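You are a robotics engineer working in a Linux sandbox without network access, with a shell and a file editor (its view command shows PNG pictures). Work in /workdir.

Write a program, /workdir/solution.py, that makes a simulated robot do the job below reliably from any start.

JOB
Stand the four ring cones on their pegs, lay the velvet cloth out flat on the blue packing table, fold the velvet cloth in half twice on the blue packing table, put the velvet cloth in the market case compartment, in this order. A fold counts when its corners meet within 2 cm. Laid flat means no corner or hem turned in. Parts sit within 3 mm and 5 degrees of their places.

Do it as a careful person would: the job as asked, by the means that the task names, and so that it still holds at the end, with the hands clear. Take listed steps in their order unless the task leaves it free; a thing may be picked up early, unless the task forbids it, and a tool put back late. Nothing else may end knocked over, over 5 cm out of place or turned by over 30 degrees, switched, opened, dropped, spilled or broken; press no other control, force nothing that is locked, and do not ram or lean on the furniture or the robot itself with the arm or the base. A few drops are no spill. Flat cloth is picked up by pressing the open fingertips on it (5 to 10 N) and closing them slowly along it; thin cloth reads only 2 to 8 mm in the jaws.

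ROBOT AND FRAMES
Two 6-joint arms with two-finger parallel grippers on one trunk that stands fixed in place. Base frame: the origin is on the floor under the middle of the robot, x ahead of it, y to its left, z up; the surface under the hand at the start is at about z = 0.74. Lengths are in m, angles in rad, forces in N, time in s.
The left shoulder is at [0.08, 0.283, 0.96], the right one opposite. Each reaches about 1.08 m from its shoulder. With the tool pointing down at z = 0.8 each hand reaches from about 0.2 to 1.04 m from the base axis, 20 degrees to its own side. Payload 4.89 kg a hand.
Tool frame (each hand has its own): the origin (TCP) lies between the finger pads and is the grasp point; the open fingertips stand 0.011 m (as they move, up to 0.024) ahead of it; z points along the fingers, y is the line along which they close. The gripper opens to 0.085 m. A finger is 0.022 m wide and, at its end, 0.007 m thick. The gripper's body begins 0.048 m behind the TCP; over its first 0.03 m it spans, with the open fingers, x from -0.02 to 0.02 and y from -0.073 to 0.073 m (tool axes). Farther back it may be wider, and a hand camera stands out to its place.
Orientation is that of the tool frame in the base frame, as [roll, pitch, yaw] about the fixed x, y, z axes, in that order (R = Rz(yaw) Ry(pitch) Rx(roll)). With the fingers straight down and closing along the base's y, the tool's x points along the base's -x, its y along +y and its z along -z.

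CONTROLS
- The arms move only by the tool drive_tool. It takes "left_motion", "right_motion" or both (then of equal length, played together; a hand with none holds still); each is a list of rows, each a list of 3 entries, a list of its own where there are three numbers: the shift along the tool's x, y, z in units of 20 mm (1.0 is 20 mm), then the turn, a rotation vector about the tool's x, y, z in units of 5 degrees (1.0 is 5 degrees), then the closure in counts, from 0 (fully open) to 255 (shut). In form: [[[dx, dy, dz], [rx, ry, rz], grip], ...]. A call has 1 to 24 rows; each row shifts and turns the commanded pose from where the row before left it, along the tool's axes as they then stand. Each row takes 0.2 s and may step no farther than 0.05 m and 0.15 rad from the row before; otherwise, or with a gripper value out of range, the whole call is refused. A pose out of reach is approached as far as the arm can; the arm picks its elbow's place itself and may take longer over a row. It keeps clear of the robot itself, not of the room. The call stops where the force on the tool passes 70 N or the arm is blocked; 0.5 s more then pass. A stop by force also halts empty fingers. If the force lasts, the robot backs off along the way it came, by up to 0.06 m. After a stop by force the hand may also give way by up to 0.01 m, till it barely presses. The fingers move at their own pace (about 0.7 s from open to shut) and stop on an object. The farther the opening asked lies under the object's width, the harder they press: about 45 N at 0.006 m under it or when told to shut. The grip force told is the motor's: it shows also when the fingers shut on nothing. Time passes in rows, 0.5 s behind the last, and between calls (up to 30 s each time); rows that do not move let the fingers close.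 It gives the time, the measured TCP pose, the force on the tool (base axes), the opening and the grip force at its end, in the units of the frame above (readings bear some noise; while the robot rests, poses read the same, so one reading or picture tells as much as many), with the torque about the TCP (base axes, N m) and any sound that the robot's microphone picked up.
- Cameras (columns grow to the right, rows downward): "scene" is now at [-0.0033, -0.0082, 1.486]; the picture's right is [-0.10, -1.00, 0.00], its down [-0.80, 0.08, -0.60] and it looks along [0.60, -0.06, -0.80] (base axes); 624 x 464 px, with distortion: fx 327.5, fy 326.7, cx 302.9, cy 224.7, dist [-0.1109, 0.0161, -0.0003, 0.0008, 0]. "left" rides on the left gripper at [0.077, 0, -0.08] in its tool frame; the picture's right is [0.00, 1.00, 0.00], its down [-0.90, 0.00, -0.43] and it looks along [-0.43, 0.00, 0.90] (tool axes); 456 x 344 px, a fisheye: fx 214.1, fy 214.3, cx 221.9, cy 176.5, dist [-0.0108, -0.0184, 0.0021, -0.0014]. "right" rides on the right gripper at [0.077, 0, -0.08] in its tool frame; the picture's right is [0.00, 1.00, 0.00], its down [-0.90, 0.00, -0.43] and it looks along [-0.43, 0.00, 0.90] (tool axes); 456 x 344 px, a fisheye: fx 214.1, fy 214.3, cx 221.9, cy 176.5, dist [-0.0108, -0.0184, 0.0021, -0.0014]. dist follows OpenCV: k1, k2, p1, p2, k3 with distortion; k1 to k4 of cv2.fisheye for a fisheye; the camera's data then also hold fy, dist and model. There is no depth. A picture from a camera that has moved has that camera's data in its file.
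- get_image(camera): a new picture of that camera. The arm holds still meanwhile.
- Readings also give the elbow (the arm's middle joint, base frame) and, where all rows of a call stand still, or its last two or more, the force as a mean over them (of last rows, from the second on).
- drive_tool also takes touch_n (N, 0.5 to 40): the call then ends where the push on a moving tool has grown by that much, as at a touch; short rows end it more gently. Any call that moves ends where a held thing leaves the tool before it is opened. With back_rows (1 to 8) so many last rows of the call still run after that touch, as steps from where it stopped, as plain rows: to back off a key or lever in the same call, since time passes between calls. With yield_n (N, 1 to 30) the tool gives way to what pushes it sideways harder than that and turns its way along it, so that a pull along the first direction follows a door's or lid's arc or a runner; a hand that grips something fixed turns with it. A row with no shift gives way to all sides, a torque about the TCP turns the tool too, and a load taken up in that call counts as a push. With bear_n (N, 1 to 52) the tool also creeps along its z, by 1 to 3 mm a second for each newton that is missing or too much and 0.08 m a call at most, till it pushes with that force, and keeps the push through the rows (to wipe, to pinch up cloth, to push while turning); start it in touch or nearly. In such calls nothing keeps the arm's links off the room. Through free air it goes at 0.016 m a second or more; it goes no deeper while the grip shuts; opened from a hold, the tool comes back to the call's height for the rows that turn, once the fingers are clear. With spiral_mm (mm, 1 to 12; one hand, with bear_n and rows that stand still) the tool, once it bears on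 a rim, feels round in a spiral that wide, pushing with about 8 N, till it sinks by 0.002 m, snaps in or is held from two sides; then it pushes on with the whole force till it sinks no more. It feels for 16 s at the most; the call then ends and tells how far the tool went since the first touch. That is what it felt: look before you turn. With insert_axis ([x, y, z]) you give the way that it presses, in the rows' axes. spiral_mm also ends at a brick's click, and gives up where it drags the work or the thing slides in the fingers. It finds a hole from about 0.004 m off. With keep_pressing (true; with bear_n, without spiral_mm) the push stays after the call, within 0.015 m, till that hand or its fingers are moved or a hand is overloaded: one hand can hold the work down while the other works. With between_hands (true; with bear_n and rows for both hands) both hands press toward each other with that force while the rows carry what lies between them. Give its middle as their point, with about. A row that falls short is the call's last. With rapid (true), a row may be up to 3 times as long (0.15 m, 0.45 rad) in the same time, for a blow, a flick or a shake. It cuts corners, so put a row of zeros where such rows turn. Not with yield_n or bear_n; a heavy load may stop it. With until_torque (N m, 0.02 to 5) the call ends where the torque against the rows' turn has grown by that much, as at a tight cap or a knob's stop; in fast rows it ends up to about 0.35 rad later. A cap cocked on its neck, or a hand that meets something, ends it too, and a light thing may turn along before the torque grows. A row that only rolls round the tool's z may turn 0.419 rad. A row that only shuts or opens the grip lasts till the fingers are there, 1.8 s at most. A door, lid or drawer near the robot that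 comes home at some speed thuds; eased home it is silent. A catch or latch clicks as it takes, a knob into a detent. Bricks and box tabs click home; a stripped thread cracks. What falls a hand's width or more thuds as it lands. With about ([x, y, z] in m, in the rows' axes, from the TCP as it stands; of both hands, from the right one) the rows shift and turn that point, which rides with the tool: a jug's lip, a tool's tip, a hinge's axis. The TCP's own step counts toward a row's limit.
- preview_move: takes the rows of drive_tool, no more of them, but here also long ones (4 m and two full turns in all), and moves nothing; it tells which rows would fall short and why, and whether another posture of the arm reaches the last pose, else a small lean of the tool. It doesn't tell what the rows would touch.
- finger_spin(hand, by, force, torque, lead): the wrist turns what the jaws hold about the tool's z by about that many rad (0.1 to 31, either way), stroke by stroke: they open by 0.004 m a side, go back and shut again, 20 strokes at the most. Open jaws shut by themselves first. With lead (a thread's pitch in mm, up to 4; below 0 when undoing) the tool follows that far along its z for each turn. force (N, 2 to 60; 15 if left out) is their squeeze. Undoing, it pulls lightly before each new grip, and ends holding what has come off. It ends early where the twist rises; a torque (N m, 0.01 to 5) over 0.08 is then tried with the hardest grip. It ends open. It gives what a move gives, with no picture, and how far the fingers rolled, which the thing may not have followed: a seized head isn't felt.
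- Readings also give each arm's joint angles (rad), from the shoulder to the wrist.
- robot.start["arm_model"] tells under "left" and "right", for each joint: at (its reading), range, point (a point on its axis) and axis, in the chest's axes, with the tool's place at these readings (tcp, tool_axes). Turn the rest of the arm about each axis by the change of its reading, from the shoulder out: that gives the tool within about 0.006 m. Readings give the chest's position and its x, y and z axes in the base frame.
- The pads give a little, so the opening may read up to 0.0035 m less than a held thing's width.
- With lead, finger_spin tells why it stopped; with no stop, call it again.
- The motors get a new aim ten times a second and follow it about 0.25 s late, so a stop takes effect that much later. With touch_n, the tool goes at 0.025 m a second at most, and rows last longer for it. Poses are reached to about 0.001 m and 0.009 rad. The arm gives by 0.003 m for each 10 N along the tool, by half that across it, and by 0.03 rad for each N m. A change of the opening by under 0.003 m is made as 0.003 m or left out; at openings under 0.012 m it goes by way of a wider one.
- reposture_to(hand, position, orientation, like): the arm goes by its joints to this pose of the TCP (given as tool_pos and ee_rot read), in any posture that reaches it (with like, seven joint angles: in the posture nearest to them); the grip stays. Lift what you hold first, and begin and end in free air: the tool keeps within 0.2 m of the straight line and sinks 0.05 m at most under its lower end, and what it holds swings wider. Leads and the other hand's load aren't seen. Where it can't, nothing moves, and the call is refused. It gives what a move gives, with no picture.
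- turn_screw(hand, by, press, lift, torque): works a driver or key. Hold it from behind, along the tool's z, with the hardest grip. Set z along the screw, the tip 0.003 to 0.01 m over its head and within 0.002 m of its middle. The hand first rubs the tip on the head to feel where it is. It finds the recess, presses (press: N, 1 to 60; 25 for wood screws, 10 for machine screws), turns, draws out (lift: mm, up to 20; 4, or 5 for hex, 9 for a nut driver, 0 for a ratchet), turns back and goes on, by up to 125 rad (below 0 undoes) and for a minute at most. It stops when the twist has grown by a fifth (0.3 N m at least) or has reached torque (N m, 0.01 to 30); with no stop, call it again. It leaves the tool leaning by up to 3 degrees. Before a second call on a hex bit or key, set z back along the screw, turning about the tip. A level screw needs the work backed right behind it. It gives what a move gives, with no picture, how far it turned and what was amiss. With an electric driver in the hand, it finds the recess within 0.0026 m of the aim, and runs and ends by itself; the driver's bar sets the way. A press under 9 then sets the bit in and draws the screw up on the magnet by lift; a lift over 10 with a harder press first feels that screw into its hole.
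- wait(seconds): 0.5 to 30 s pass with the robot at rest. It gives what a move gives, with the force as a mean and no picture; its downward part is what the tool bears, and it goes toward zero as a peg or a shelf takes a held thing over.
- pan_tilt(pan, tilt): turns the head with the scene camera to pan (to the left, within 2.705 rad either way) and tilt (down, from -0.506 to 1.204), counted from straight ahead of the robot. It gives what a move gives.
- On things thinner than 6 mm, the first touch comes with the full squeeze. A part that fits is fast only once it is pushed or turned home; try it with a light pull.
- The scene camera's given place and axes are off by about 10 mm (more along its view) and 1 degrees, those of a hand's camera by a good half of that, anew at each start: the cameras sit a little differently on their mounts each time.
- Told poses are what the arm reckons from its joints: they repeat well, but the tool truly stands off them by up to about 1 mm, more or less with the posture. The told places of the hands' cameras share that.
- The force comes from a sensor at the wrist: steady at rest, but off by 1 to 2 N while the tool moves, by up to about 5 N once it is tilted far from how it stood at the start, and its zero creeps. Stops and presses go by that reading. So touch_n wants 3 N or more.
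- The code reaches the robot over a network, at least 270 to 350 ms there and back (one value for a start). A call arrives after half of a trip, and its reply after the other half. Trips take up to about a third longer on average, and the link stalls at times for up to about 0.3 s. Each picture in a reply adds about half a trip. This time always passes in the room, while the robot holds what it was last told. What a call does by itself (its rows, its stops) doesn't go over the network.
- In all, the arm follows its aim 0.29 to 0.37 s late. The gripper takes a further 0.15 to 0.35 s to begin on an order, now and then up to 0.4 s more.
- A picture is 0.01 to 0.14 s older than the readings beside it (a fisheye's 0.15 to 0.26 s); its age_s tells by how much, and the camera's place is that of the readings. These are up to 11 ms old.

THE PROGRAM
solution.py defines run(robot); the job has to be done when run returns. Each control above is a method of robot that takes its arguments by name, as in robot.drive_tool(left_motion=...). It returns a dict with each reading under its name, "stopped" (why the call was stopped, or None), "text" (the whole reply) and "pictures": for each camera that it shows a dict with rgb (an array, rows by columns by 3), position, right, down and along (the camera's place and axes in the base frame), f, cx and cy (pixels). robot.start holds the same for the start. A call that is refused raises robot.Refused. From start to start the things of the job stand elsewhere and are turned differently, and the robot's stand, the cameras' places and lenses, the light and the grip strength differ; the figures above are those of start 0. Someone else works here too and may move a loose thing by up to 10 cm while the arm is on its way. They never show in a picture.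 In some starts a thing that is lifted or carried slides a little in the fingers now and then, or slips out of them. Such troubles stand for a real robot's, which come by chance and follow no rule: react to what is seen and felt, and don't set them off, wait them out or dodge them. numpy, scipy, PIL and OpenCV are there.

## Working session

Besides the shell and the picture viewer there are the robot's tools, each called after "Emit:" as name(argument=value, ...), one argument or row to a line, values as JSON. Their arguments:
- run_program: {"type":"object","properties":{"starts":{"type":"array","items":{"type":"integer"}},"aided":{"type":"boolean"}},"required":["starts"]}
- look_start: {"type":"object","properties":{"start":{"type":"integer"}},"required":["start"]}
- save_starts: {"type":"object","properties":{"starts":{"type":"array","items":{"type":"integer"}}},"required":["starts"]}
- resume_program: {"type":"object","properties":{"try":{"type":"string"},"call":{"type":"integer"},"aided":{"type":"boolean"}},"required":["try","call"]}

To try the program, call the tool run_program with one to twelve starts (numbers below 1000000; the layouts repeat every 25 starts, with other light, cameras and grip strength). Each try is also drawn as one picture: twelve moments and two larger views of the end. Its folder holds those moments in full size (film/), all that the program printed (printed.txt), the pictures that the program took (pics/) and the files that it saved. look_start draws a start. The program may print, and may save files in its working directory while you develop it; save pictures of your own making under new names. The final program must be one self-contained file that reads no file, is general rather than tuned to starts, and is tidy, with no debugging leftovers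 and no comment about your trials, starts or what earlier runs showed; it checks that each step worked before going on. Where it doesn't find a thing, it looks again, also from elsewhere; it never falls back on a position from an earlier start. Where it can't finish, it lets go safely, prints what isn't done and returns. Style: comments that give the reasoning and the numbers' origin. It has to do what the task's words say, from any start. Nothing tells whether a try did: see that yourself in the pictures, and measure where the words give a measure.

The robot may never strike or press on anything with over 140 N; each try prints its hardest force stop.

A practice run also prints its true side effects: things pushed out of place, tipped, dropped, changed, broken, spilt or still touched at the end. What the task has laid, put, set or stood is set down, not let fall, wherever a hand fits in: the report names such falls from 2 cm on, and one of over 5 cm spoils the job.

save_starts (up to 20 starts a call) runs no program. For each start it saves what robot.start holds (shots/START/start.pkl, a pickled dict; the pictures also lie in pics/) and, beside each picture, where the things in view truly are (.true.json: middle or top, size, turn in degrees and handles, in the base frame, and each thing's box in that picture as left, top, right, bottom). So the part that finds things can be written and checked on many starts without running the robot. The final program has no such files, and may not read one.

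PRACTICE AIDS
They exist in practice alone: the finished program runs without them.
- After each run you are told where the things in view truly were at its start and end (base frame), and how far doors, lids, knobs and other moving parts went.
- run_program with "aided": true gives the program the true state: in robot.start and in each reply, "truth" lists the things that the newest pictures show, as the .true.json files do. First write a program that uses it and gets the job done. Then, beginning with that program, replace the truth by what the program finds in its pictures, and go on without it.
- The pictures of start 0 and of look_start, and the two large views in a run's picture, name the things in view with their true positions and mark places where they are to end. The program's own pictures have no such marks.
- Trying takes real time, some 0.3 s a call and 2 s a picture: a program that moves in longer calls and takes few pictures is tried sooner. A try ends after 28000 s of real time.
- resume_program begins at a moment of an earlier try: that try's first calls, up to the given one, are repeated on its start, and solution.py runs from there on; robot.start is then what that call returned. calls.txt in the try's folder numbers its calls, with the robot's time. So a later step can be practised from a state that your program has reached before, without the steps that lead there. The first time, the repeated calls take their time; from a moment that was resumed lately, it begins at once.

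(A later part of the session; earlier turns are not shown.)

```bash
cd /workdir; wc -l src/*.py; cat src/cc_cones.py
```

```text
   266 src/a_core.py
   537 src/b_see.py
   189 src/c_job.py
   295 src/cc_cones.py
   632 src/d_cloth.py
    16 src/z_run.py
  1935 total


# `pose` is where the open hand goes; `held` is the same with the cone midway between the jaws.
Grip = namedtuple("Grip", "pose held across")


def worth(room):
    """More than 12 mm of room is of no use; less than the pictures' 3 mm of error is a risk."""
    return 0.3 * min(room, 0.012) + 3 * min(room - 0.003, 0.0)


def drawn_back(pose, by):
    return pose._replace(p=pose.p - by * pose.R[:, 2])


class ConeWork:
    """Step one: the four cones onto the pegs."""
    # Where on a cone the pads may begin, and its width there; the gaps between the open jaws and
    # the cone; and how far the fingertips pass its axis, if the floor lets them. The last number of
    # each is its cost, in the units of worth().
    ZONES = ((0.012, 0.030, 0.0), (0.0355, 0.024, 0.004), (0.050, 0.0166, 0.006))
    GAPS = ((0.008, 0.008, 0.0), (0.004, 0.004, 0.002), (0.001, 0.008, 0.005), (0.008, 0.001, 0.005),
            (-0.002, 0.011, 0.011), (0.011, -0.002, 0.011))     # a finger may edge the cone off a wall
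    BITES = ((0.012, 0.0), (0.005, 0.004))
    APPROACH = 0.08          # from this far back the fingertips are above all cones
    ATTEMPTS = 40
    SLIDE = 0.022            # a cone may slide 20 mm down in the jaws before their opening tells

    def __init__(self, bench):
        self.bench, self.arms = bench, bench.arms
        self.failed = []     # the poses of grips that came to nothing

    def run(self):
        for attempt in range(self.ATTEMPTS):
            try:
                filled, empty, loose = self.survey()
                if not empty:
                    return
                # Clear the case first, and leave fallen and awkward cones till there is more room round
                # them. Of the rest, the cone at the bay's end leaves the others out of its way.
                cone = max(loose, key=lambda cone: (-(self.failures(cone) // 3), self.bench.in_case(cone.foot),
                                                    cone.axis[2] == 1, cone.foot @ self.bench.case.x))
                others = filled + [other for other in loose if other is not cone]
                if cone.axis[2] < 1 or self.failures(cone):
                    cone = self.look_closely(cone, others, attempt)
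                if cone.axis[2] == 1:
                    self.put_on_peg(cone, empty[0], others)
                elif not self.roll_clear(cone, others):
                    self.stand_up(cone, others)
            except Mishap as mishap:
                print("cones, trying again:", mishap)
                self.bench.free_hands()
        raise Unfinished("not all cones are on their pegs")

    def failures(self, cone):
        return sum(np.linalg.norm((pose.p - cone.foot - 0.03 * cone.axis)[:2]) < 0.04 for pose in self.failed)

    def survey(self):
        """The cones that sit on pegs, the empty pegs, and the cones found elsewhere."""
        bench = self.bench
        views = [bench.find_case_again()]
        x = bench.table.local(bench.case.origin)[0]
        finder = ConeFinder(views, bench.table)
        pegs = peg_places(bench.case)
        seated = [finder.seated(peg) for peg in pegs]
        filled = [Cone(peg, UP) for peg, taken in zip(pegs, seated) if taken]
        empty = [peg for peg, taken in zip(pegs, seated) if not taken]
        if not empty:
            return filled, empty, []
        # Behind the case, on either side of it, and over it. It takes two views to tell a cone's tilt.
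        for places in ([(x + 0.08, -0.3), (x - 0.04, -0.3)], [(x - 0.25, -0.1), (x - 0.25, -0.3)],
                       [(x + 0.3, -0.05), (x + 0.25, -0.25)], [(x + 0.1, -0.1), (x - 0.1, -0.1)]):
            views += [bench.look_from_front(*place, 0.3) for place in places]
            finder = ConeFinder(views[-3:], bench.table)
            for cone in filled:
                finder.claim(cone)
            loose = finder.loose(len(empty))
            if loose:
                return filled, empty, loose
        raise Mishap("a cone wasn't found")

    def look_closely(self, cone, others, attempt):
        """A cone's attitude from three near views, other ones each time. Its height shows only
        between views that lie on both sides of it."""
        middle, table = cone.foot + 0.02 * cone.axis, self.bench.table
        eyes = [table.local(middle + 0.02 * table.y + 0.045 * level(attempt + np.radians(angle))) for angle in (0, 120, 240)]
        finder = ConeFinder([self.bench.look_from_front(*eye, 0.22) for eye in eyes], table)
        for other in others:
            finder.claim(other)
        near = finder.fit(middle, np.radians(10), cone)
        if finder.support(near)[0] < 0.45:
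            raise Mishap("a cone is no longer where it was")
        return near

    def attitudes(self, cone):
        """The hand's attitudes that close across the cone and lean by 42 degrees at most, with their
        costs. A fallen cone can be stood up at once if the hand comes from its tip's side, within 60
        degrees, with the camera on that side too."""
        upright = cone.axis[2] == 1
        side = unit(cone_circles(cone)[0, 0] - cone.foot)
        for roll, swing in itertools.product(range(0, 360, 10), range(-40, 41, 4) if upright else range(-174, 180, 12)):
            y = turn(cone.axis * np.radians(roll)) @ side
            z = turn(y * np.radians(swing)) @ -cone.axis
            R = np.column_stack([np.cross(y, z), y, z])
            lean = np.arccos(np.clip(-z[2], -1, 1))
            cost = 0.001 * (1 + R[:, 0] @ self.bench.case.y) + (0.03 if upright else 0.003) * lean
            if lean < np.radians(42):
                yield cost + 0.007 * (not self.can_raise(cone, R)), R

    @staticmethod
    def can_raise(cone, R):
        return -R[:, 2] @ cone.axis > (0.49 if R[:, 0] @ cone.axis > 0 else 0.75)

    def obstacles(self, middle, others):
        """All that a hand on the cone at `middle` must avoid; a peg inside the cone isn't in its way."""
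        balls = self.bench.obstacles(others)
        return balls[np.linalg.norm(balls[:, :3] - middle, axis=1) > CONE_RADIUS - 0.002]

    def best_grip(self, cone, others):
        obstacles = self.obstacles(cone.foot + 0.02 * cone.axis, others)
        floor = max(TOP, cone_circles(cone)[..., 2].min())
        options = [(cost + sum(choice[-1] for choice in choices), R, *choices) for cost, R in self.attitudes(cone)
                   for choices in itertools.product(self.ZONES, self.GAPS, self.BITES)]
        best, best_score = None, -np.inf
        for cost, R, (begin, across, _), (one, other, _), (bite, _) in sorted(options, key=lambda option: option[0]):
            if worth(1.0) - cost < best_score:
                break
            along = begin + bite * abs(R[:, 2] @ cone.axis) + FINGER_HALF_WIDTH * abs(R[:, 0] @ cone.axis)
            tips, width = cone.foot + along * cone.axis + bite * R[:, 2], across + one + other
            lowest = tips[2] - FINGER_HALF_WIDTH * abs(R[2, 0]) - (width / 2 + 0.007) * abs(R[2, 1])
            short = max(0.0, floor + 0.002 - lowest) / -R[2, 2]
            held = drawn_back(Pose(tips, R, width), TIP_SHUT + short)
            pose = held._replace(p=held.p + (one - other) / 2 * R[:, 1])
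            if bite - short < 0.003 or not reaches("left", raised(pose, 0.11)) or not reaches("left", pose):
                continue
            alike = sum(np.linalg.norm(pose.p - old.p) < 0.012 and abs(R[:, 1] @ old.R[:, 1]) > 0.9 for old in self.failed)
            room = min(clearance(drawn_back(pose, back), obstacles) for back in (0.0, 0.02, 0.045))
            score = worth(room) - cost - 0.5 * short - 0.012 * alike
            if score > best_score:
                best, best_score = Grip(pose, held, across), score
        if best is None:
            raise Unfinished("a cone is out of reach")
        return best

    def best_place(self, cone, grip, middles, rise, others):
        """The hand's pose that brings the middle of the cone's thick part to one of `middles`, with
        its axis at the angle `rise` above the level."""
        obstacles = self.obstacles(middles[0], others)
        across = grip.held.R[:, 1]
        held = np.column_stack([cone.axis, across, np.cross(cone.axis, across)])
        options = []
        for middle, heading, side in itertools.product(middles, np.radians(np.arange(0, 360, 10)), (1, -1)):
            axis, y = np.cos(rise) * level(heading) + np.sin(rise) * UP, side * level(heading + np.pi / 2)
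            Q = np.column_stack([axis, y, np.cross(axis, y)]) @ held.T
            pose = Pose(middle + Q @ (grip.held.p - cone.foot - 0.02 * cone.axis), Q @ grip.held.R, grip.across + 0.012)
            if pose.R[2, 2] < -0.4 and all(reaches("left", raised(pose, up)) for up in (0.0, 0.12)):
                turned = np.linalg.norm(attitude("left", pose) - attitude("left", grip.held))
                # Leaning across the arm's plane keeps the wrist's joints off the table.
                options.append((worth(clearance(pose, obstacles)) - 0.01 * pose.R[2, 2] - 0.0003 * turned
                                - 0.003 * abs(pose.R[:, 2] @ level(azimuth("left", pose)))
                                - 0.002 * axis @ self.bench.case.x, pose))
        if not options:
            self.failed.append(grip.pose)
            raise Mishap("the cone can't be set down from this grip")
        return max(options, key=lambda option: option[0])[1]

    def take(self, grip):
        """Come down on a cone by feel, close, and make sure that it is in the jaws."""
        arms = self.arms
        arms.move({"left": [drawn_back(grip.pose, self.APPROACH - 0.01)]})
        touched = arms.move({"left": [grip.pose]}, step=0.01, touch_n=6)
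        if np.linalg.norm(arms.pose("left").p - grip.pose.p) < 0.006:
            arms.move({"left": [drawn_back(arms.pose("left"), 0.002 if touched else 0.0)._replace(width=grip.across)]})
            arms.hold(["left"], SHUT)
            if abs(arms.opening("left") - grip.across) < (0.004 if grip.across > 0.025 else 0.008):
                return
            arms.hold(["left"], grip.pose.width)
        self.failed.append(grip.pose)
        arms.move({"left": [drawn_back(grip.pose, self.APPROACH)]}, step=0.02)
        raise Mishap("the jaws didn't get round a cone")

    def put_down(self, place):
        """Lower by feel from above `place`, and let go slowly."""
        self.arms.move({"left": [raised(place, -0.008)._replace(width=None)]}, step=0.005, touch_n=3)
        self.arms.hold(["left"], place.width, rows=4)
        self.arms.move({"left": [drawn_back(self.arms.pose("left"), self.APPROACH)]}, step=0.02)

    @staticmethod
    def crowded(route, others, near):
        points = np.vstack([np.linspace(a, b, 30) for a, b in zip(route, route[1:])])
        return any(np.linalg.norm((points - other.foot)[:, :2], axis=1).min() < near for other in others)

    def put_on_peg(self, cone, peg, others):
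        bench, arms = self.bench, self.arms
        grip = self.best_grip(cone, others)
        seat = self.best_place(cone, grip, [peg + 0.02 * UP], np.pi / 2, others)
        bench.travel(left=drawn_back(grip.pose, self.APPROACH))
        finder = ConeFinder([bench.picture()], bench.table)
        near = finder.upright(cone.foot)
        if np.linalg.norm(near.foot - cone.foot) > 0.01 or finder.support(near)[0] < 0.5:
            self.failed.append(grip.pose)
            raise Mishap("a cone is no longer where it was")
        grip = Grip(*(pose._replace(p=pose.p + near.foot - cone.foot) for pose in grip[:2]), grip.across)
        self.take(grip)

        # Low over the case's walls, so that a cone that slips has only a short fall, and into the
        # bay from the compartment, clear of the cones that are there.
        before = seat._replace(p=seat.p - 0.065 * bench.case.x)
        over = BOARD_HEIGHT + CONE_HEIGHT if self.crowded([grip.pose.p, before.p, seat.p], others, 0.046) else CASE_HEIGHT

        def carry(*poses):
            slid = 0.014 * (arms.opening("left") < grip.across - 0.004)
            z = TOP + over + self.SLIDE + slid + grip.held.p[2] - cone.foot[2]
            arms.move({"left": [Pose(at_height(pose.p, z), pose.R) for pose in poses]}, step=0.03)
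            return slid

        carry(grip.pose)
        carry(grip.pose, before)
        if bench.case_is_in_place():
            slid = carry(before, seat)
            if self.seat(seat, PEG_HEIGHT + self.SLIDE + slid):
                arms.hold(["left"], seat.width)
                arms.move({"left": [drawn_back(arms.pose("left"), self.APPROACH)]}, step=0.03)
                return
            carry(seat)
        carry(before, grip.pose)
        self.put_down(grip.pose)
        raise Mishap("a cone didn't find its peg")

    def seat(self, seat, above):
        """Lower by feel, push gently so that the peg's point guides the cone, and only then feel
        round. A cone can only have slid down in the jaws, so at full depth it is on its peg."""
        arms = self.arms
        upward = seat.R.T @ UP

        def is_down():
            return arms.pose("left").p[2] < seat.p[2] + 0.006

        # The jaws centre the cone along their own line; across it the pictures' error remains.
        for aside in (0.0, 0.003, -0.003):
            goal = Pose(seat.p + aside * unit(at_height(seat.R[:, 0], 0)), seat.R)
            arms.move({"left": [Pose(at_height(p, seat.p[2] + above), seat.R) for p in (arms.pose("left").p, goal.p)]})
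            arms.move({"left": [raised(goal, -0.003)]}, step=0.005, touch_n=4)
            if not is_down():
                arms.hold(["left"], rows=12, bear_n=6, insert_axis=(-upward).tolist())
            if is_down():
                return True
            felt = arms.hold(["left"], rows=3, bear_n=8, spiral_mm=4, insert_axis=(-upward).tolist())
            if is_down() or "sank" in (felt or ""):
                return True
        return False

    def roll_clear(self, cone, others):
        """Roll a lying cone away from what leaves no room for a finger beside it; returns whether it
        did. It goes half as far as the fingertips on it, and so stays behind on their 22 mm of width."""
        middle, side = cone.foot + 0.016 * cone.axis, unit(np.cross(UP, cone.axis))
        balls = self.obstacles(middle, others)
        beside = balls[np.abs((balls[:, :3] - middle) @ cone.axis) < 0.014]

        def room(shift):
            return np.min(np.abs((beside[:, :3] - middle) @ side - shift) - beside[:, 3], initial=1.0) - CONE_RADIUS

        way = max((1, -1), key=lambda way: room(way * 0.01))
        if abs(cone.axis[2]) > 0.3 or room(0.0) > 0.012 or room(way * 0.01) < max(room(0.0), 0.002) + 0.005:
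            return False
        behind = np.clip(room(0.0), 0.0, 0.007)
        start = middle - behind * way * side + (CONE_RADIUS + TIP_SHUT) * UP
        options = [leaning("left", start, heading_of(side) + half_turn, SHUT) for half_turn in (0, np.pi)]
        pose = max(options, key=lambda pose: worth(clearance(raised(pose, 0.004), balls)) - 0.01 * pose.R[2, 2])
        self.bench.travel(left=raised(pose, 0.06))
        self.arms.move({"left": [raised(pose, -0.008)]}, step=0.008, touch_n=3)
        here = self.arms.pose("left")
        self.arms.hold(["left"], rows=4, bear_n=4)
        self.arms.move({"left": [Pose(at_height(here.p + 2 * (0.009 + behind) * way * side, self.arms.pose("left").p[2]),
                                      here.R)]}, step=0.004, bear_n=4)
        self.arms.lift(["left"], 0.06, step=0.02)
        return True

    def stand_up(self, cone, others):
        """Bring a fallen cone into the empty compartment, whose walls keep it from rolling away.
        Stand it up there if the grip allows; else lay it down, to be taken anew."""
        bench, arms = self.bench, self.arms
        grip = self.best_grip(cone, others)
        # The last 8 degrees are left to the cone, which rights itself from 30.
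        rise, height = (np.radians(82), 0.022) if self.can_raise(cone, grip.pose.R) else (0.0, CONE_RADIUS)
        spots = [bench.case.point(COMPARTMENT_X + x, y, TOP + WALL + height) for x in (-0.02, 0.02) for y in (0, -0.04, 0.04)]
        spots = [spot for spot in spots if not self.crowded([spot, spot], others, 0.06)] or spots
        place = self.best_place(cone, grip, spots, rise, others)
        bench.travel(left=drawn_back(grip.pose, self.APPROACH))
        self.take(grip)
        over = BOARD_HEIGHT + CONE_HEIGHT if self.crowded([grip.pose.p, place.p], others, 0.09) else CASE_HEIGHT
        z = TOP + over + 0.07           # the cone's far end swings this far below the hand at most
        arms.move({"left": [Pose(at_height(pose.p, z), pose.R) for pose in (grip.pose, place)]
                   + [raised(place, self.SLIDE)._replace(width=None)]}, step=0.03)
        self.put_down(place)
```

```bash
cd /workdir; cat src/a_core.py; cat src/c_job.py
```

```text
"""Ring cones onto their pegs; velvet cloth laid flat, folded twice and put into the case.

The left hand's camera does nearly all the looking. It is first calibrated on the case, whose size is
known, and every place used afterwards is measured in its pictures. Lengths are in m, angles in
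rad, forces in N.
"""
import itertools
from collections import namedtuple
from contextlib import suppress

import cv2
import numpy as np
from scipy.ndimage import gaussian_filter1d, map_coordinates
from scipy.optimize import least_squares, minimize
from scipy.spatial.transform import Rotation

# ---------------------------------------------------------------- the robot (from its data sheet)
HANDS = ("left", "right")
ARM_BASE = {"left": np.array([0.06, 0.42, 0.96]), "right": np.array([0.06, -0.42, 0.96])}
SIDE_OFFSET, WRIST_OFFSET, TOOL_LENGTH = 0.134, 0.100, 0.242   # link lengths in arm_model
MAX_STRETCH = 0.806          # upper arm and forearm are 0.817 long; the elbow may not straighten
MAX_ROLL = np.radians(165)   # the last joint ends at 175 degrees
OPEN, SHUT = 0.085, 0.0
TIP_OPEN, TIP_SHUT = 0.011, 0.024      # fingertips ahead of the TCP
FINGER_HALF_WIDTH = 0.011
CAMERA_AT = np.array([0.077, 0.0, -0.08])
CAMERA_PITCH = 0.445         # the hand camera looks this far off the fingers' direction

# ---------------------------------------------------------------- the things (measured sizes)
TOP = 0.74                   # table top
RIM = 0.010                  # white edging round its blue field
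CASE_LENGTH, CASE_WIDTH, CASE_HEIGHT, WALL = 0.28, 0.22, 0.032, 0.006
DIVIDER_X, COMPARTMENT_X = 0.059, -0.039     # from the case's middle, toward the pegs
PEG_X, PEG_PITCH, PEG_HEIGHT = 0.098, 0.052, 0.016
BOARD_LENGTH, BOARD_WIDTH, BOARD_HEIGHT = 0.25, 0.056, 0.006
CONE_RADIUS, CONE_HEIGHT = 0.015, 0.080
CONE_PROFILE = np.array([[0.000, 0.0145], [0.032, 0.0150], [0.034, 0.0120], [0.046, 0.0110],
                         [0.048, 0.0085], [0.080, 0.0045]])   # height, radius
CLOTH_SIDE = 0.295

UP = np.array([0.0, 0.0, 1.0])
Pose = namedtuple("Pose", "p R width", defaults=[None])   # width None: the jaws stay as they are


class Mishap(Exception):
    """A move went wrong in a way that a new look and a new attempt can mend."""


class Slip(Mishap):
    """The robot reports that a held thing has left the fingers."""


class Unfinished(Exception):
    """The job can't be carried further."""


def unit(v):
    return np.asarray(v, float) / np.linalg.norm(v)


def level(heading):
    return np.array([np.cos(heading), np.sin(heading), 0.0])


def heading_of(v):
    return np.arctan2(v[1], v[0])


def wrap(angle):
    return (angle + np.pi) % (2 * np.pi) - np.pi


def at_height(p, z):
    return np.array([p[0], p[1], z])


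def turn(rotation_vector):
    return Rotation.from_rotvec(rotation_vector).as_matrix()


def down(yaw, lean=0.0, toward=None):
    """Fingers down, closing across the heading `yaw`, with the camera behind them on that heading.
    The fingertips swing out by `lean` toward the heading `toward` (left out: toward `yaw`)."""
    swing = np.cross(level(yaw if toward is None else toward), UP) * lean
    return turn(swing) @ turn(UP * yaw) @ np.diag([-1.0, 1.0, -1.0])


def azimuth(hand, pose):
    """Heading of the arm's plane, which passes beside the wrist by the side offset."""
    wrist = pose.p - TOOL_LENGTH * pose.R[:, 2] - ARM_BASE[hand]
    skew = np.arcsin(min(1.0, SIDE_OFFSET / np.hypot(wrist[0], wrist[1])))
    return heading_of(wrist) + (skew if hand == "left" else -skew)


def reaches(hand, pose):
    """Whether the elbow and the last joint allow this pose."""
    z = pose.R[:, 2]
    normal = np.cross(UP, level(azimuth(hand, pose)))
    link = unit(np.cross(z, normal))
    inward = -normal if hand == "left" else normal
    span = pose.p - TOOL_LENGTH * z - WRIST_OFFSET * link - SIDE_OFFSET * inward - ARM_BASE[hand]
    return np.linalg.norm(span) < MAX_STRETCH and -link @ pose.R[:, 0] > np.cos(MAX_ROLL)


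def leaning(hand, p, yaw, width=None):
    """The pose at p that is as upright as the arm's reach allows."""
    outward = heading_of(p - ARM_BASE[hand])
    for lean in np.arange(0.0, 1.0, 0.02):
        pose = Pose(p, down(yaw, lean, outward), width)
        if reaches(hand, pose):
            return pose
    raise Mishap("a place is out of reach")


def attitude(hand, pose):
    """Tilt (a level rotation vector) and yaw of a pose. The yaw is counted round the arm's own
    plane, so that blending two attitudes never turns the wrist through its end stop."""
    z = pose.R[:, 2]
    axis = np.cross(-UP, z)
    tilt = axis / max(np.linalg.norm(axis), 1e-9) * np.arctan2(np.linalg.norm(axis), -z[2])
    yaw = heading_of(-(turn(-tilt) @ pose.R)[:, 0])
    plane = azimuth(hand, pose)
    return np.array([tilt[0], tilt[1], plane + wrap(yaw - plane)])


def raised(pose, by):
    return pose._replace(p=pose.p + UP * by)


def fingertips_at(spot, R, width):
    """The pose that brings the lowest edge of the shut fingertips to `spot`."""
    edge = -np.clip(5 * R[2, 0], -1, 1) * FINGER_HALF_WIDTH * R[:, 0]
    return Pose(spot - TIP_SHUT * R[:, 2] - edge, R, width)


def tip_length(width):
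    """The fingertips swing on an arc: most of their advance comes early in the closing."""
    return TIP_SHUT - (TIP_SHUT - TIP_OPEN) * (width / OPEN) ** 3


def hand_boxes(width):
    """The hand as boxes (middle, half sizes) in the tool frame, fingers first."""
    tip, boxes = tip_length(width), []
    for side in (1, -1):
        boxes.append(([0, side * (width / 2 + 0.005), tip - 0.02], [FINGER_HALF_WIDTH, 0.005, 0.02]))
    for side in (1, -1):
        boxes.append(([0, side * (width / 2 + 0.014), tip - 0.05], [0.017, 0.014, 0.014]))
    boxes += [([0, 0, -0.075], [0.02, 0.052 + width / 4, 0.027]),      # knuckles
              ([-0.012, 0, -0.15], [0.052, 0.04, 0.06]),               # body with its plug
              ([0, 0, -0.25], [0.055, 0.055, 0.06]),                   # wrist
              (CAMERA_AT + [0.007, 0, -0.014], [0.021, 0.021, 0.021])]
    return np.array(boxes)


BOX_CORNERS = np.array([[x, y, z] for x in (-1, 1) for y in (-1, 1) for z in (-1, 1)])


def box_distance(beyond):
    """Distance from a box, below zero inside it, of points that lie `beyond` its faces."""
    return np.linalg.norm(np.maximum(beyond, 0.0), axis=-1) + np.minimum(beyond.max(-1), 0.0)


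def clearance(pose, obstacles):
    """Least gap between the hand and balls (x, y, z, radius), or, fingers apart, the table.
    The room between the fingers counts as hand, since they would close on what is there."""
    boxes = hand_boxes(pose.width)
    corners = boxes[2:, None, 0] + boxes[2:, None, 1] * BOX_CORNERS
    lowest = pose.p[2] + (corners @ pose.R[2]).min()
    boxes[0, 1, 1] += boxes[0, 0, 1]
    boxes[0, 0, 1] = 0.0
    local = (obstacles[:, :3] - pose.p) @ pose.R
    gaps = box_distance(np.abs(local[None] - boxes[:, None, 0]) - boxes[:, None, 1]) - obstacles[:, 3]
    return min(gaps.min(), lowest - TOP)


def hand_balls(pose):
    """A hand as an obstacle to the other one."""
    boxes = hand_boxes(pose.width)
    return np.c_[pose.p + boxes[:, 0] @ pose.R.T, boxes[:, 1].max(1)]


class Arms:
    """Turns poses in the base frame into the rows of drive_tool and keeps the last readings."""
    MAX_ROWS, MAX_TURN = 24, 0.145

    def __init__(self, robot):
        self.robot, self.now = robot, robot.start
        self.width = {hand: min(OPEN, self.opening(hand)) for hand in HANDS}

    def pose(self, hand):
        R = Rotation.from_euler("xyz", self.now[hand + "_ee_rot"]).as_matrix()
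        return Pose(np.array(self.now[hand + "_tool_pos"]), R)

    def opening(self, hand):
        return self.now[hand + "_opening"]

    def force(self, hand):
        return np.array(self.now[hand + "_ft_force"])

    def move(self, ways, step=0.045, rows=1, **options):
        """Lead each hand through its list of poses; two hands pass theirs at the same time.
        Each leg takes at least `rows` rows. Returns why a call stopped, if it ended by feel."""
        state = {hand: self.pose(hand)._replace(width=self.width[hand]) for hand in ways}
        plan = {hand: [] for hand in ways}
        for goals in zip(*ways.values()):
            legs = {}
            for hand, goal in zip(ways, goals):
                if goal.width is None:
                    goal = goal._replace(width=state[hand].width)
                legs[hand] = (state[hand], goal, attitude(hand, state[hand]), attitude(hand, goal))
                state[hand] = goal
            # A change of tilt and one of yaw together turn the hand by their sum at most.
            count = max(max(np.linalg.norm(b.p - a.p) / step,
                            (np.linalg.norm((tb - ta)[:2]) + abs(tb[2] - ta[2])) / self.MAX_TURN)
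                        for a, b, ta, tb in legs.values())
            count = max(rows, int(np.ceil(count)))
            for hand, (a, b, ta, tb) in legs.items():
                R = a.R
                for share in np.arange(1, count + 1) / count:
                    t = ta + (tb - ta) * share
                    after = turn([t[0], t[1], 0.0]) @ down(t[2])
                    plan[hand].append((R.T @ (b.p - a.p) / count, Rotation.from_matrix(R.T @ after).as_rotvec(),
                                       a.width + (b.width - a.width) * share))
                    R = after
        return self.play(plan, **options)

    def hold(self, hands, width=None, rows=1, **options):
        """Rows that stand still while the jaws go to `width` at an even pace."""
        plan = {}
        for hand in hands:
            start = self.width[hand]
            widths = np.linspace(start, start if width is None else width, rows + 1)[1:]
            plan[hand] = [(np.zeros(3), np.zeros(3), w) for w in widths]
        return self.play(plan, **options)

    def play(self, plan, **options):
        by_feel = "touch_n" in options or "spiral_mm" in options
        for first in range(0, len(next(iter(plan.values()))), self.MAX_ROWS):
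            motions = {}
            for hand, rows in plan.items():
                rows = rows[first:first + self.MAX_ROWS]
                motions[hand + "_motion"] = [[(shift / 0.02).tolist(), (np.degrees(spin) / 5).tolist(),
                                              float(np.clip(255 * (1 - width / OPEN), 0, 255))]
                                             for shift, spin, width in rows]
                self.width[hand] = rows[-1][2]
            try:
                self.now = self.robot.drive_tool(**motions, **options)
            except self.robot.Refused as refusal:
                raise Mishap(str(refusal)) from refusal
            stopped = self.now["stopped"]
            if stopped and "left the tool" in stopped:
                raise Slip("something slipped from the fingers")
            if stopped and by_feel and "its limit" not in stopped:
                return stopped
            if stopped:
                raise Mishap(stopped)
            if "out of reach" in self.now["text"]:      # a row that falls short ends its call
                raise Mishap("a pose was out of reach")
        return None

    def lift(self, hands, by, **options):
        """Draw empty hands up. What they have slid along may be reported as lost on the way."""
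        ways = {hand: [raised(self.pose(hand), by)] for hand in hands}
        for _ in range(3):
            with suppress(Slip):
                return self.move(ways, **options)


# ---------------------------------------------------------------- the job
class Bench:
    """What is known of the table and the case, and the moves that all steps share."""
    TRAVEL_Z = 0.95          # fingertips 0.1 above the cones' tips
    # Out of the other arm's way, near the arm's own column and well off the wall.
    PARKED = {"left": Pose(np.array([0.5, 0.4, 1.05]), down(0.0), OPEN),
              "right": Pose(np.array([0.28, -0.27, 1.05]), down(np.pi / 4), OPEN)}

    def __init__(self, robot):
        self.robot, self.arms = robot, Arms(robot)
        self.mount = np.zeros(6)
        self.table = self.case = None

    def travel(self, **goals):
        """Bring hands to their poses; all but a small step goes over what stands on the table."""
        here = {hand: self.arms.pose(hand) for hand in goals}
        ways = {hand: [goal] for hand, goal in goals.items()}
        if any(np.linalg.norm((goal.p - here[hand].p)[:2]) > 0.03 or goal.R[:, 0] @ here[hand].R[:, 0] < 0.9
               for hand, goal in goals.items()):
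            for poses in (goals, here):
                if any(pose.p[2] < self.TRAVEL_Z for pose in poses.values()):
                    ways = {hand: [self.overhead(hand, poses[hand])] + way for hand, way in ways.items()}
        self.arms.move(ways, step=0.05)

    def overhead(self, hand, pose):
        """The pose at travelling height, drawn toward the shoulder as far as reach demands."""
        inward = unit(at_height(ARM_BASE[hand] - pose.p, 0))
        for back in np.arange(0, 0.2, 0.01):
            above = pose._replace(p=at_height(pose.p + back * inward, max(pose.p[2], self.TRAVEL_Z)))
            if reaches(hand, above):
                break
        return above

    def park(self, hand):
        self.travel(**{hand: self.PARKED[hand]})

    def picture(self, hand="left"):
        pose = self.arms.pose(hand)._replace(width=self.arms.opening(hand))
        return View(self.robot.get_image(camera=hand)["pictures"][hand], pose, self.mount * (hand == "left"))

    def look(self, eye, yaw, pitch=0.0, width=OPEN):
        """A picture from `eye`, straight down or pitched toward `yaw`. The hand hides what lies
        more than some 15 degrees toward `yaw`, so the eye belongs on that side of a thing."""
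        inward = unit(at_height(ARM_BASE["left"] - eye, 0))
        for back in np.arange(0, 0.4, 0.01):
            for twist in (0.0, -0.2, -0.4):
                R = down(yaw + twist, pitch - CAMERA_PITCH)
                pose = Pose(eye + back * inward - R @ CAMERA_AT, R, width)
                if reaches("left", pose):
                    self.travel(left=pose)
                    return self.picture()
        raise Mishap("no place to look from")

    def look_from_front(self, x, y, height, width=OPEN):
        return self.look(self.table.point(x, y, TOP + height), self.table.heading + np.pi / 2, width=width)

    def set_up(self):
        """Find the table and the case, and learn how the camera really sits on the hand."""
        self.park("right")
        # From 0.45 m up the fisheye takes in about 1.2 m of the room ahead of the robot.
        for x, y, yaw in ((0.55, 0.2, 2.3), (0.6, 0.1, -0.5), (0.45, 0.4, 1.5), (0.5, -0.05, 0.5)):
            view = self.look(np.array([x, y, TOP + 0.45]), yaw)
            self.table = find_table(view)
            case = self.table and find_case(view, self.table)
            if case and self.calibrate(view, case):
                return
        raise Unfinished("the table and the case weren't found")

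    def calibrate(self, overview, case):
        """Views from opposite sides, near and far, upright and pitched tell a shift of the camera
        from a turn of it, and both from the case's own place."""
        views = [overview]
        for side, offset, height, pitch in ((np.pi / 2, 0.07, 0.25, 0.0), (0.0, -0.05, 0.22, CAMERA_PITCH),
                                            (-np.pi / 2, -0.03, 0.2, CAMERA_PITCH), (-np.pi / 2, 0.07, 0.3, 0.0)):
            yaw = case.heading + side
            views.append(self.look(case.point(0, 0, TOP + height) + offset * level(yaw), yaw, pitch))
        case, mount = fit_case(views, case, np.zeros(6))
        if case is None:
            return False
        self.case, self.mount = case, mount
        self.table = fit_table(views, self.table)
        return self.table is not None

    def find_case_again(self, width=OPEN):
        """Measure the case anew, since it is loose; returns the picture."""
        x = self.table.local(self.case.origin)[0]
        for shift, height in ((0.03, 0.3), (0.0, 0.42), (-0.15, 0.42), (0.15, 0.42)):
            view = self.look_from_front(x + shift, -0.03, height, width)
            case = find_case(view, self.table, self.case.heading)
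            case = case and fit_case([view], case)[0]
            if case:
                self.case = case
                return view
        raise Unfinished("the case wasn't found again")

    def case_is_in_place(self):
        """Whether a picture from where the hand is shows the case's walls where they were."""
        case = fit_case([self.picture()], self.case, agreeing=15)[0]
        return case is not None and np.linalg.norm(peg_places(case) - peg_places(self.case), axis=1).max() < 0.005

    def in_case(self, point):
        return bool(np.all(np.abs(self.case.local(point)) < np.array([CASE_LENGTH, CASE_WIDTH]) / 2))

    def seated_cones(self):
        return [Cone(peg, UP) for peg in peg_places(self.case)]

    def near_wall(self):
        """How far along the table the case begins."""
        return self.table.local(self.case.point(-CASE_LENGTH / 2, np.array([-1, 1]) * CASE_WIDTH / 2))[:, 0].min()

    def slide_case(self, goal):
        """Slide the case along the table till it begins at `goal`. Both open fingertips bear on its
        end wall, from outside or from inside, and so keep it from turning. Returns whether it moved."""
        for slides in range(4):
            self.find_case_again()
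            shift = goal - self.near_wall()
            if abs(shift) < 0.008:
                return slides > 0
            way = np.sign(shift) * self.table.x
            face = -CASE_LENGTH / 2 + (-FINGER_HALF_WIDTH if shift > 0 else WALL + FINGER_HALF_WIDTH)
            touch = self.case.point(face, 0, TOP + 0.02 + TIP_OPEN)
            start, end = (Pose(touch + way * along, down(self.case.heading), OPEN) for along in (-0.007, abs(shift)))
            self.travel(left=raised(start, 0.045))
            if self.arms.move({"left": [start]}, step=0.01, touch_n=6) is None:
                self.arms.move({"left": [end]}, step=0.012)
                self.arms.move({"left": [end._replace(p=end.p - 0.01 * way)]})
                self.case = Frame(*(self.case.origin + abs(shift) * way)[:2], self.case.heading)
        raise Mishap("the case didn't slide to its place")

    def find_board(self):
        for x, y in ((0.4, -0.22), (0.25, -0.2), (0.55, -0.25)):
            board = find_board(self.look_from_front(x, y, 0.33), self.table)
            if board:
                return board
        return None

    def slide_board(self, board, shift):
        """Take the board's near end by its edges and slide it; returns where it is then."""
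        width = BOARD_WIDTH + 0.016
        grip = Pose(board.point(0.03 - BOARD_LENGTH / 2, 0, TOP + 0.001 + tip_length(BOARD_WIDTH)),
                    down(board.heading), width)
        self.travel(left=raised(grip, 0.03))
        if self.arms.move({"left": [grip]}, step=0.01, touch_n=5):
            raise Mishap("the fingers met something beside the board")
        self.arms.hold(["left"], SHUT)
        if abs(self.arms.opening("left") - BOARD_WIDTH) > 0.006:
            raise Mishap("the jaws didn't close on the board")
        self.arms.move({"left": [Pose(grip.p + shift, grip.R)]}, step=0.015)
        self.arms.hold(["left"], width)
        return Frame(*(board.origin + shift)[:2], board.heading)

    def obstacles(self, cones=()):
        """The case's walls and pegs, the given cones and the room's wall, as balls (x, y, z, radius)."""
        long, short = np.linspace(-0.137, 0.137, 56), np.linspace(-0.107, 0.107, 44)
        z = TOP + CASE_HEIGHT - WALL / 2
        walls = ([self.case.point(long, np.full(56, y), z) for y in (short[0], short[-1])]
                 + [self.case.point(np.full(44, x), short, z) for x in (long[0], DIVIDER_X, long[-1])])
        balls = [np.c_[points, np.full(len(points), WALL / 2)] for points in walls]
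        balls.append(np.c_[peg_places(self.case) + (PEG_HEIGHT - 0.005) * UP, np.full(4, 0.005)])
        heights = np.linspace(0.008, CONE_HEIGHT - 0.004, 10)
        for cone in cones:
            balls.append(np.c_[cone.foot + heights[:, None] * cone.axis, np.interp(heights, *CONE_PROFILE.T) + 0.001])
        x, z = np.meshgrid(np.arange(0, 1.0, 0.04), TOP + np.arange(0, 0.4, 0.04))
        balls.append(np.c_[self.table.point(x.ravel(), -Table.DEPTH - 0.1, z.ravel()), np.full(x.size, 0.09)])
        return np.vstack(balls)

    def off_the_wall(self, hand, pose):
        """The right arm's forearm and elbow run 0.19 m outside its wrist, along the room's wall."""
        wrist = pose.p - TOOL_LENGTH * pose.R[:, 2]
        return hand == "left" or self.table.local(wrist)[1] > 0.19 - Table.DEPTH - RIM

    def free_hands(self):
        """After a mishap: open both hands where they are and draw them up."""
        def draw_up():
            self.arms.move({hand: [self.overhead(hand, self.arms.pose(hand))] for hand in HANDS})

        def let_go():
            self.arms.play({hand: [(np.zeros(3), np.zeros(3), max(0.046, min(OPEN, self.arms.opening(hand) + 0.012)))]
                            for hand in HANDS})

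        for action in (let_go, draw_up, lambda: self.park("right")):
            for _ in range(3):      # a loss from the fingers stops the next call as well
                try:
                    action()
                    break
                except Mishap:
                    continue
```

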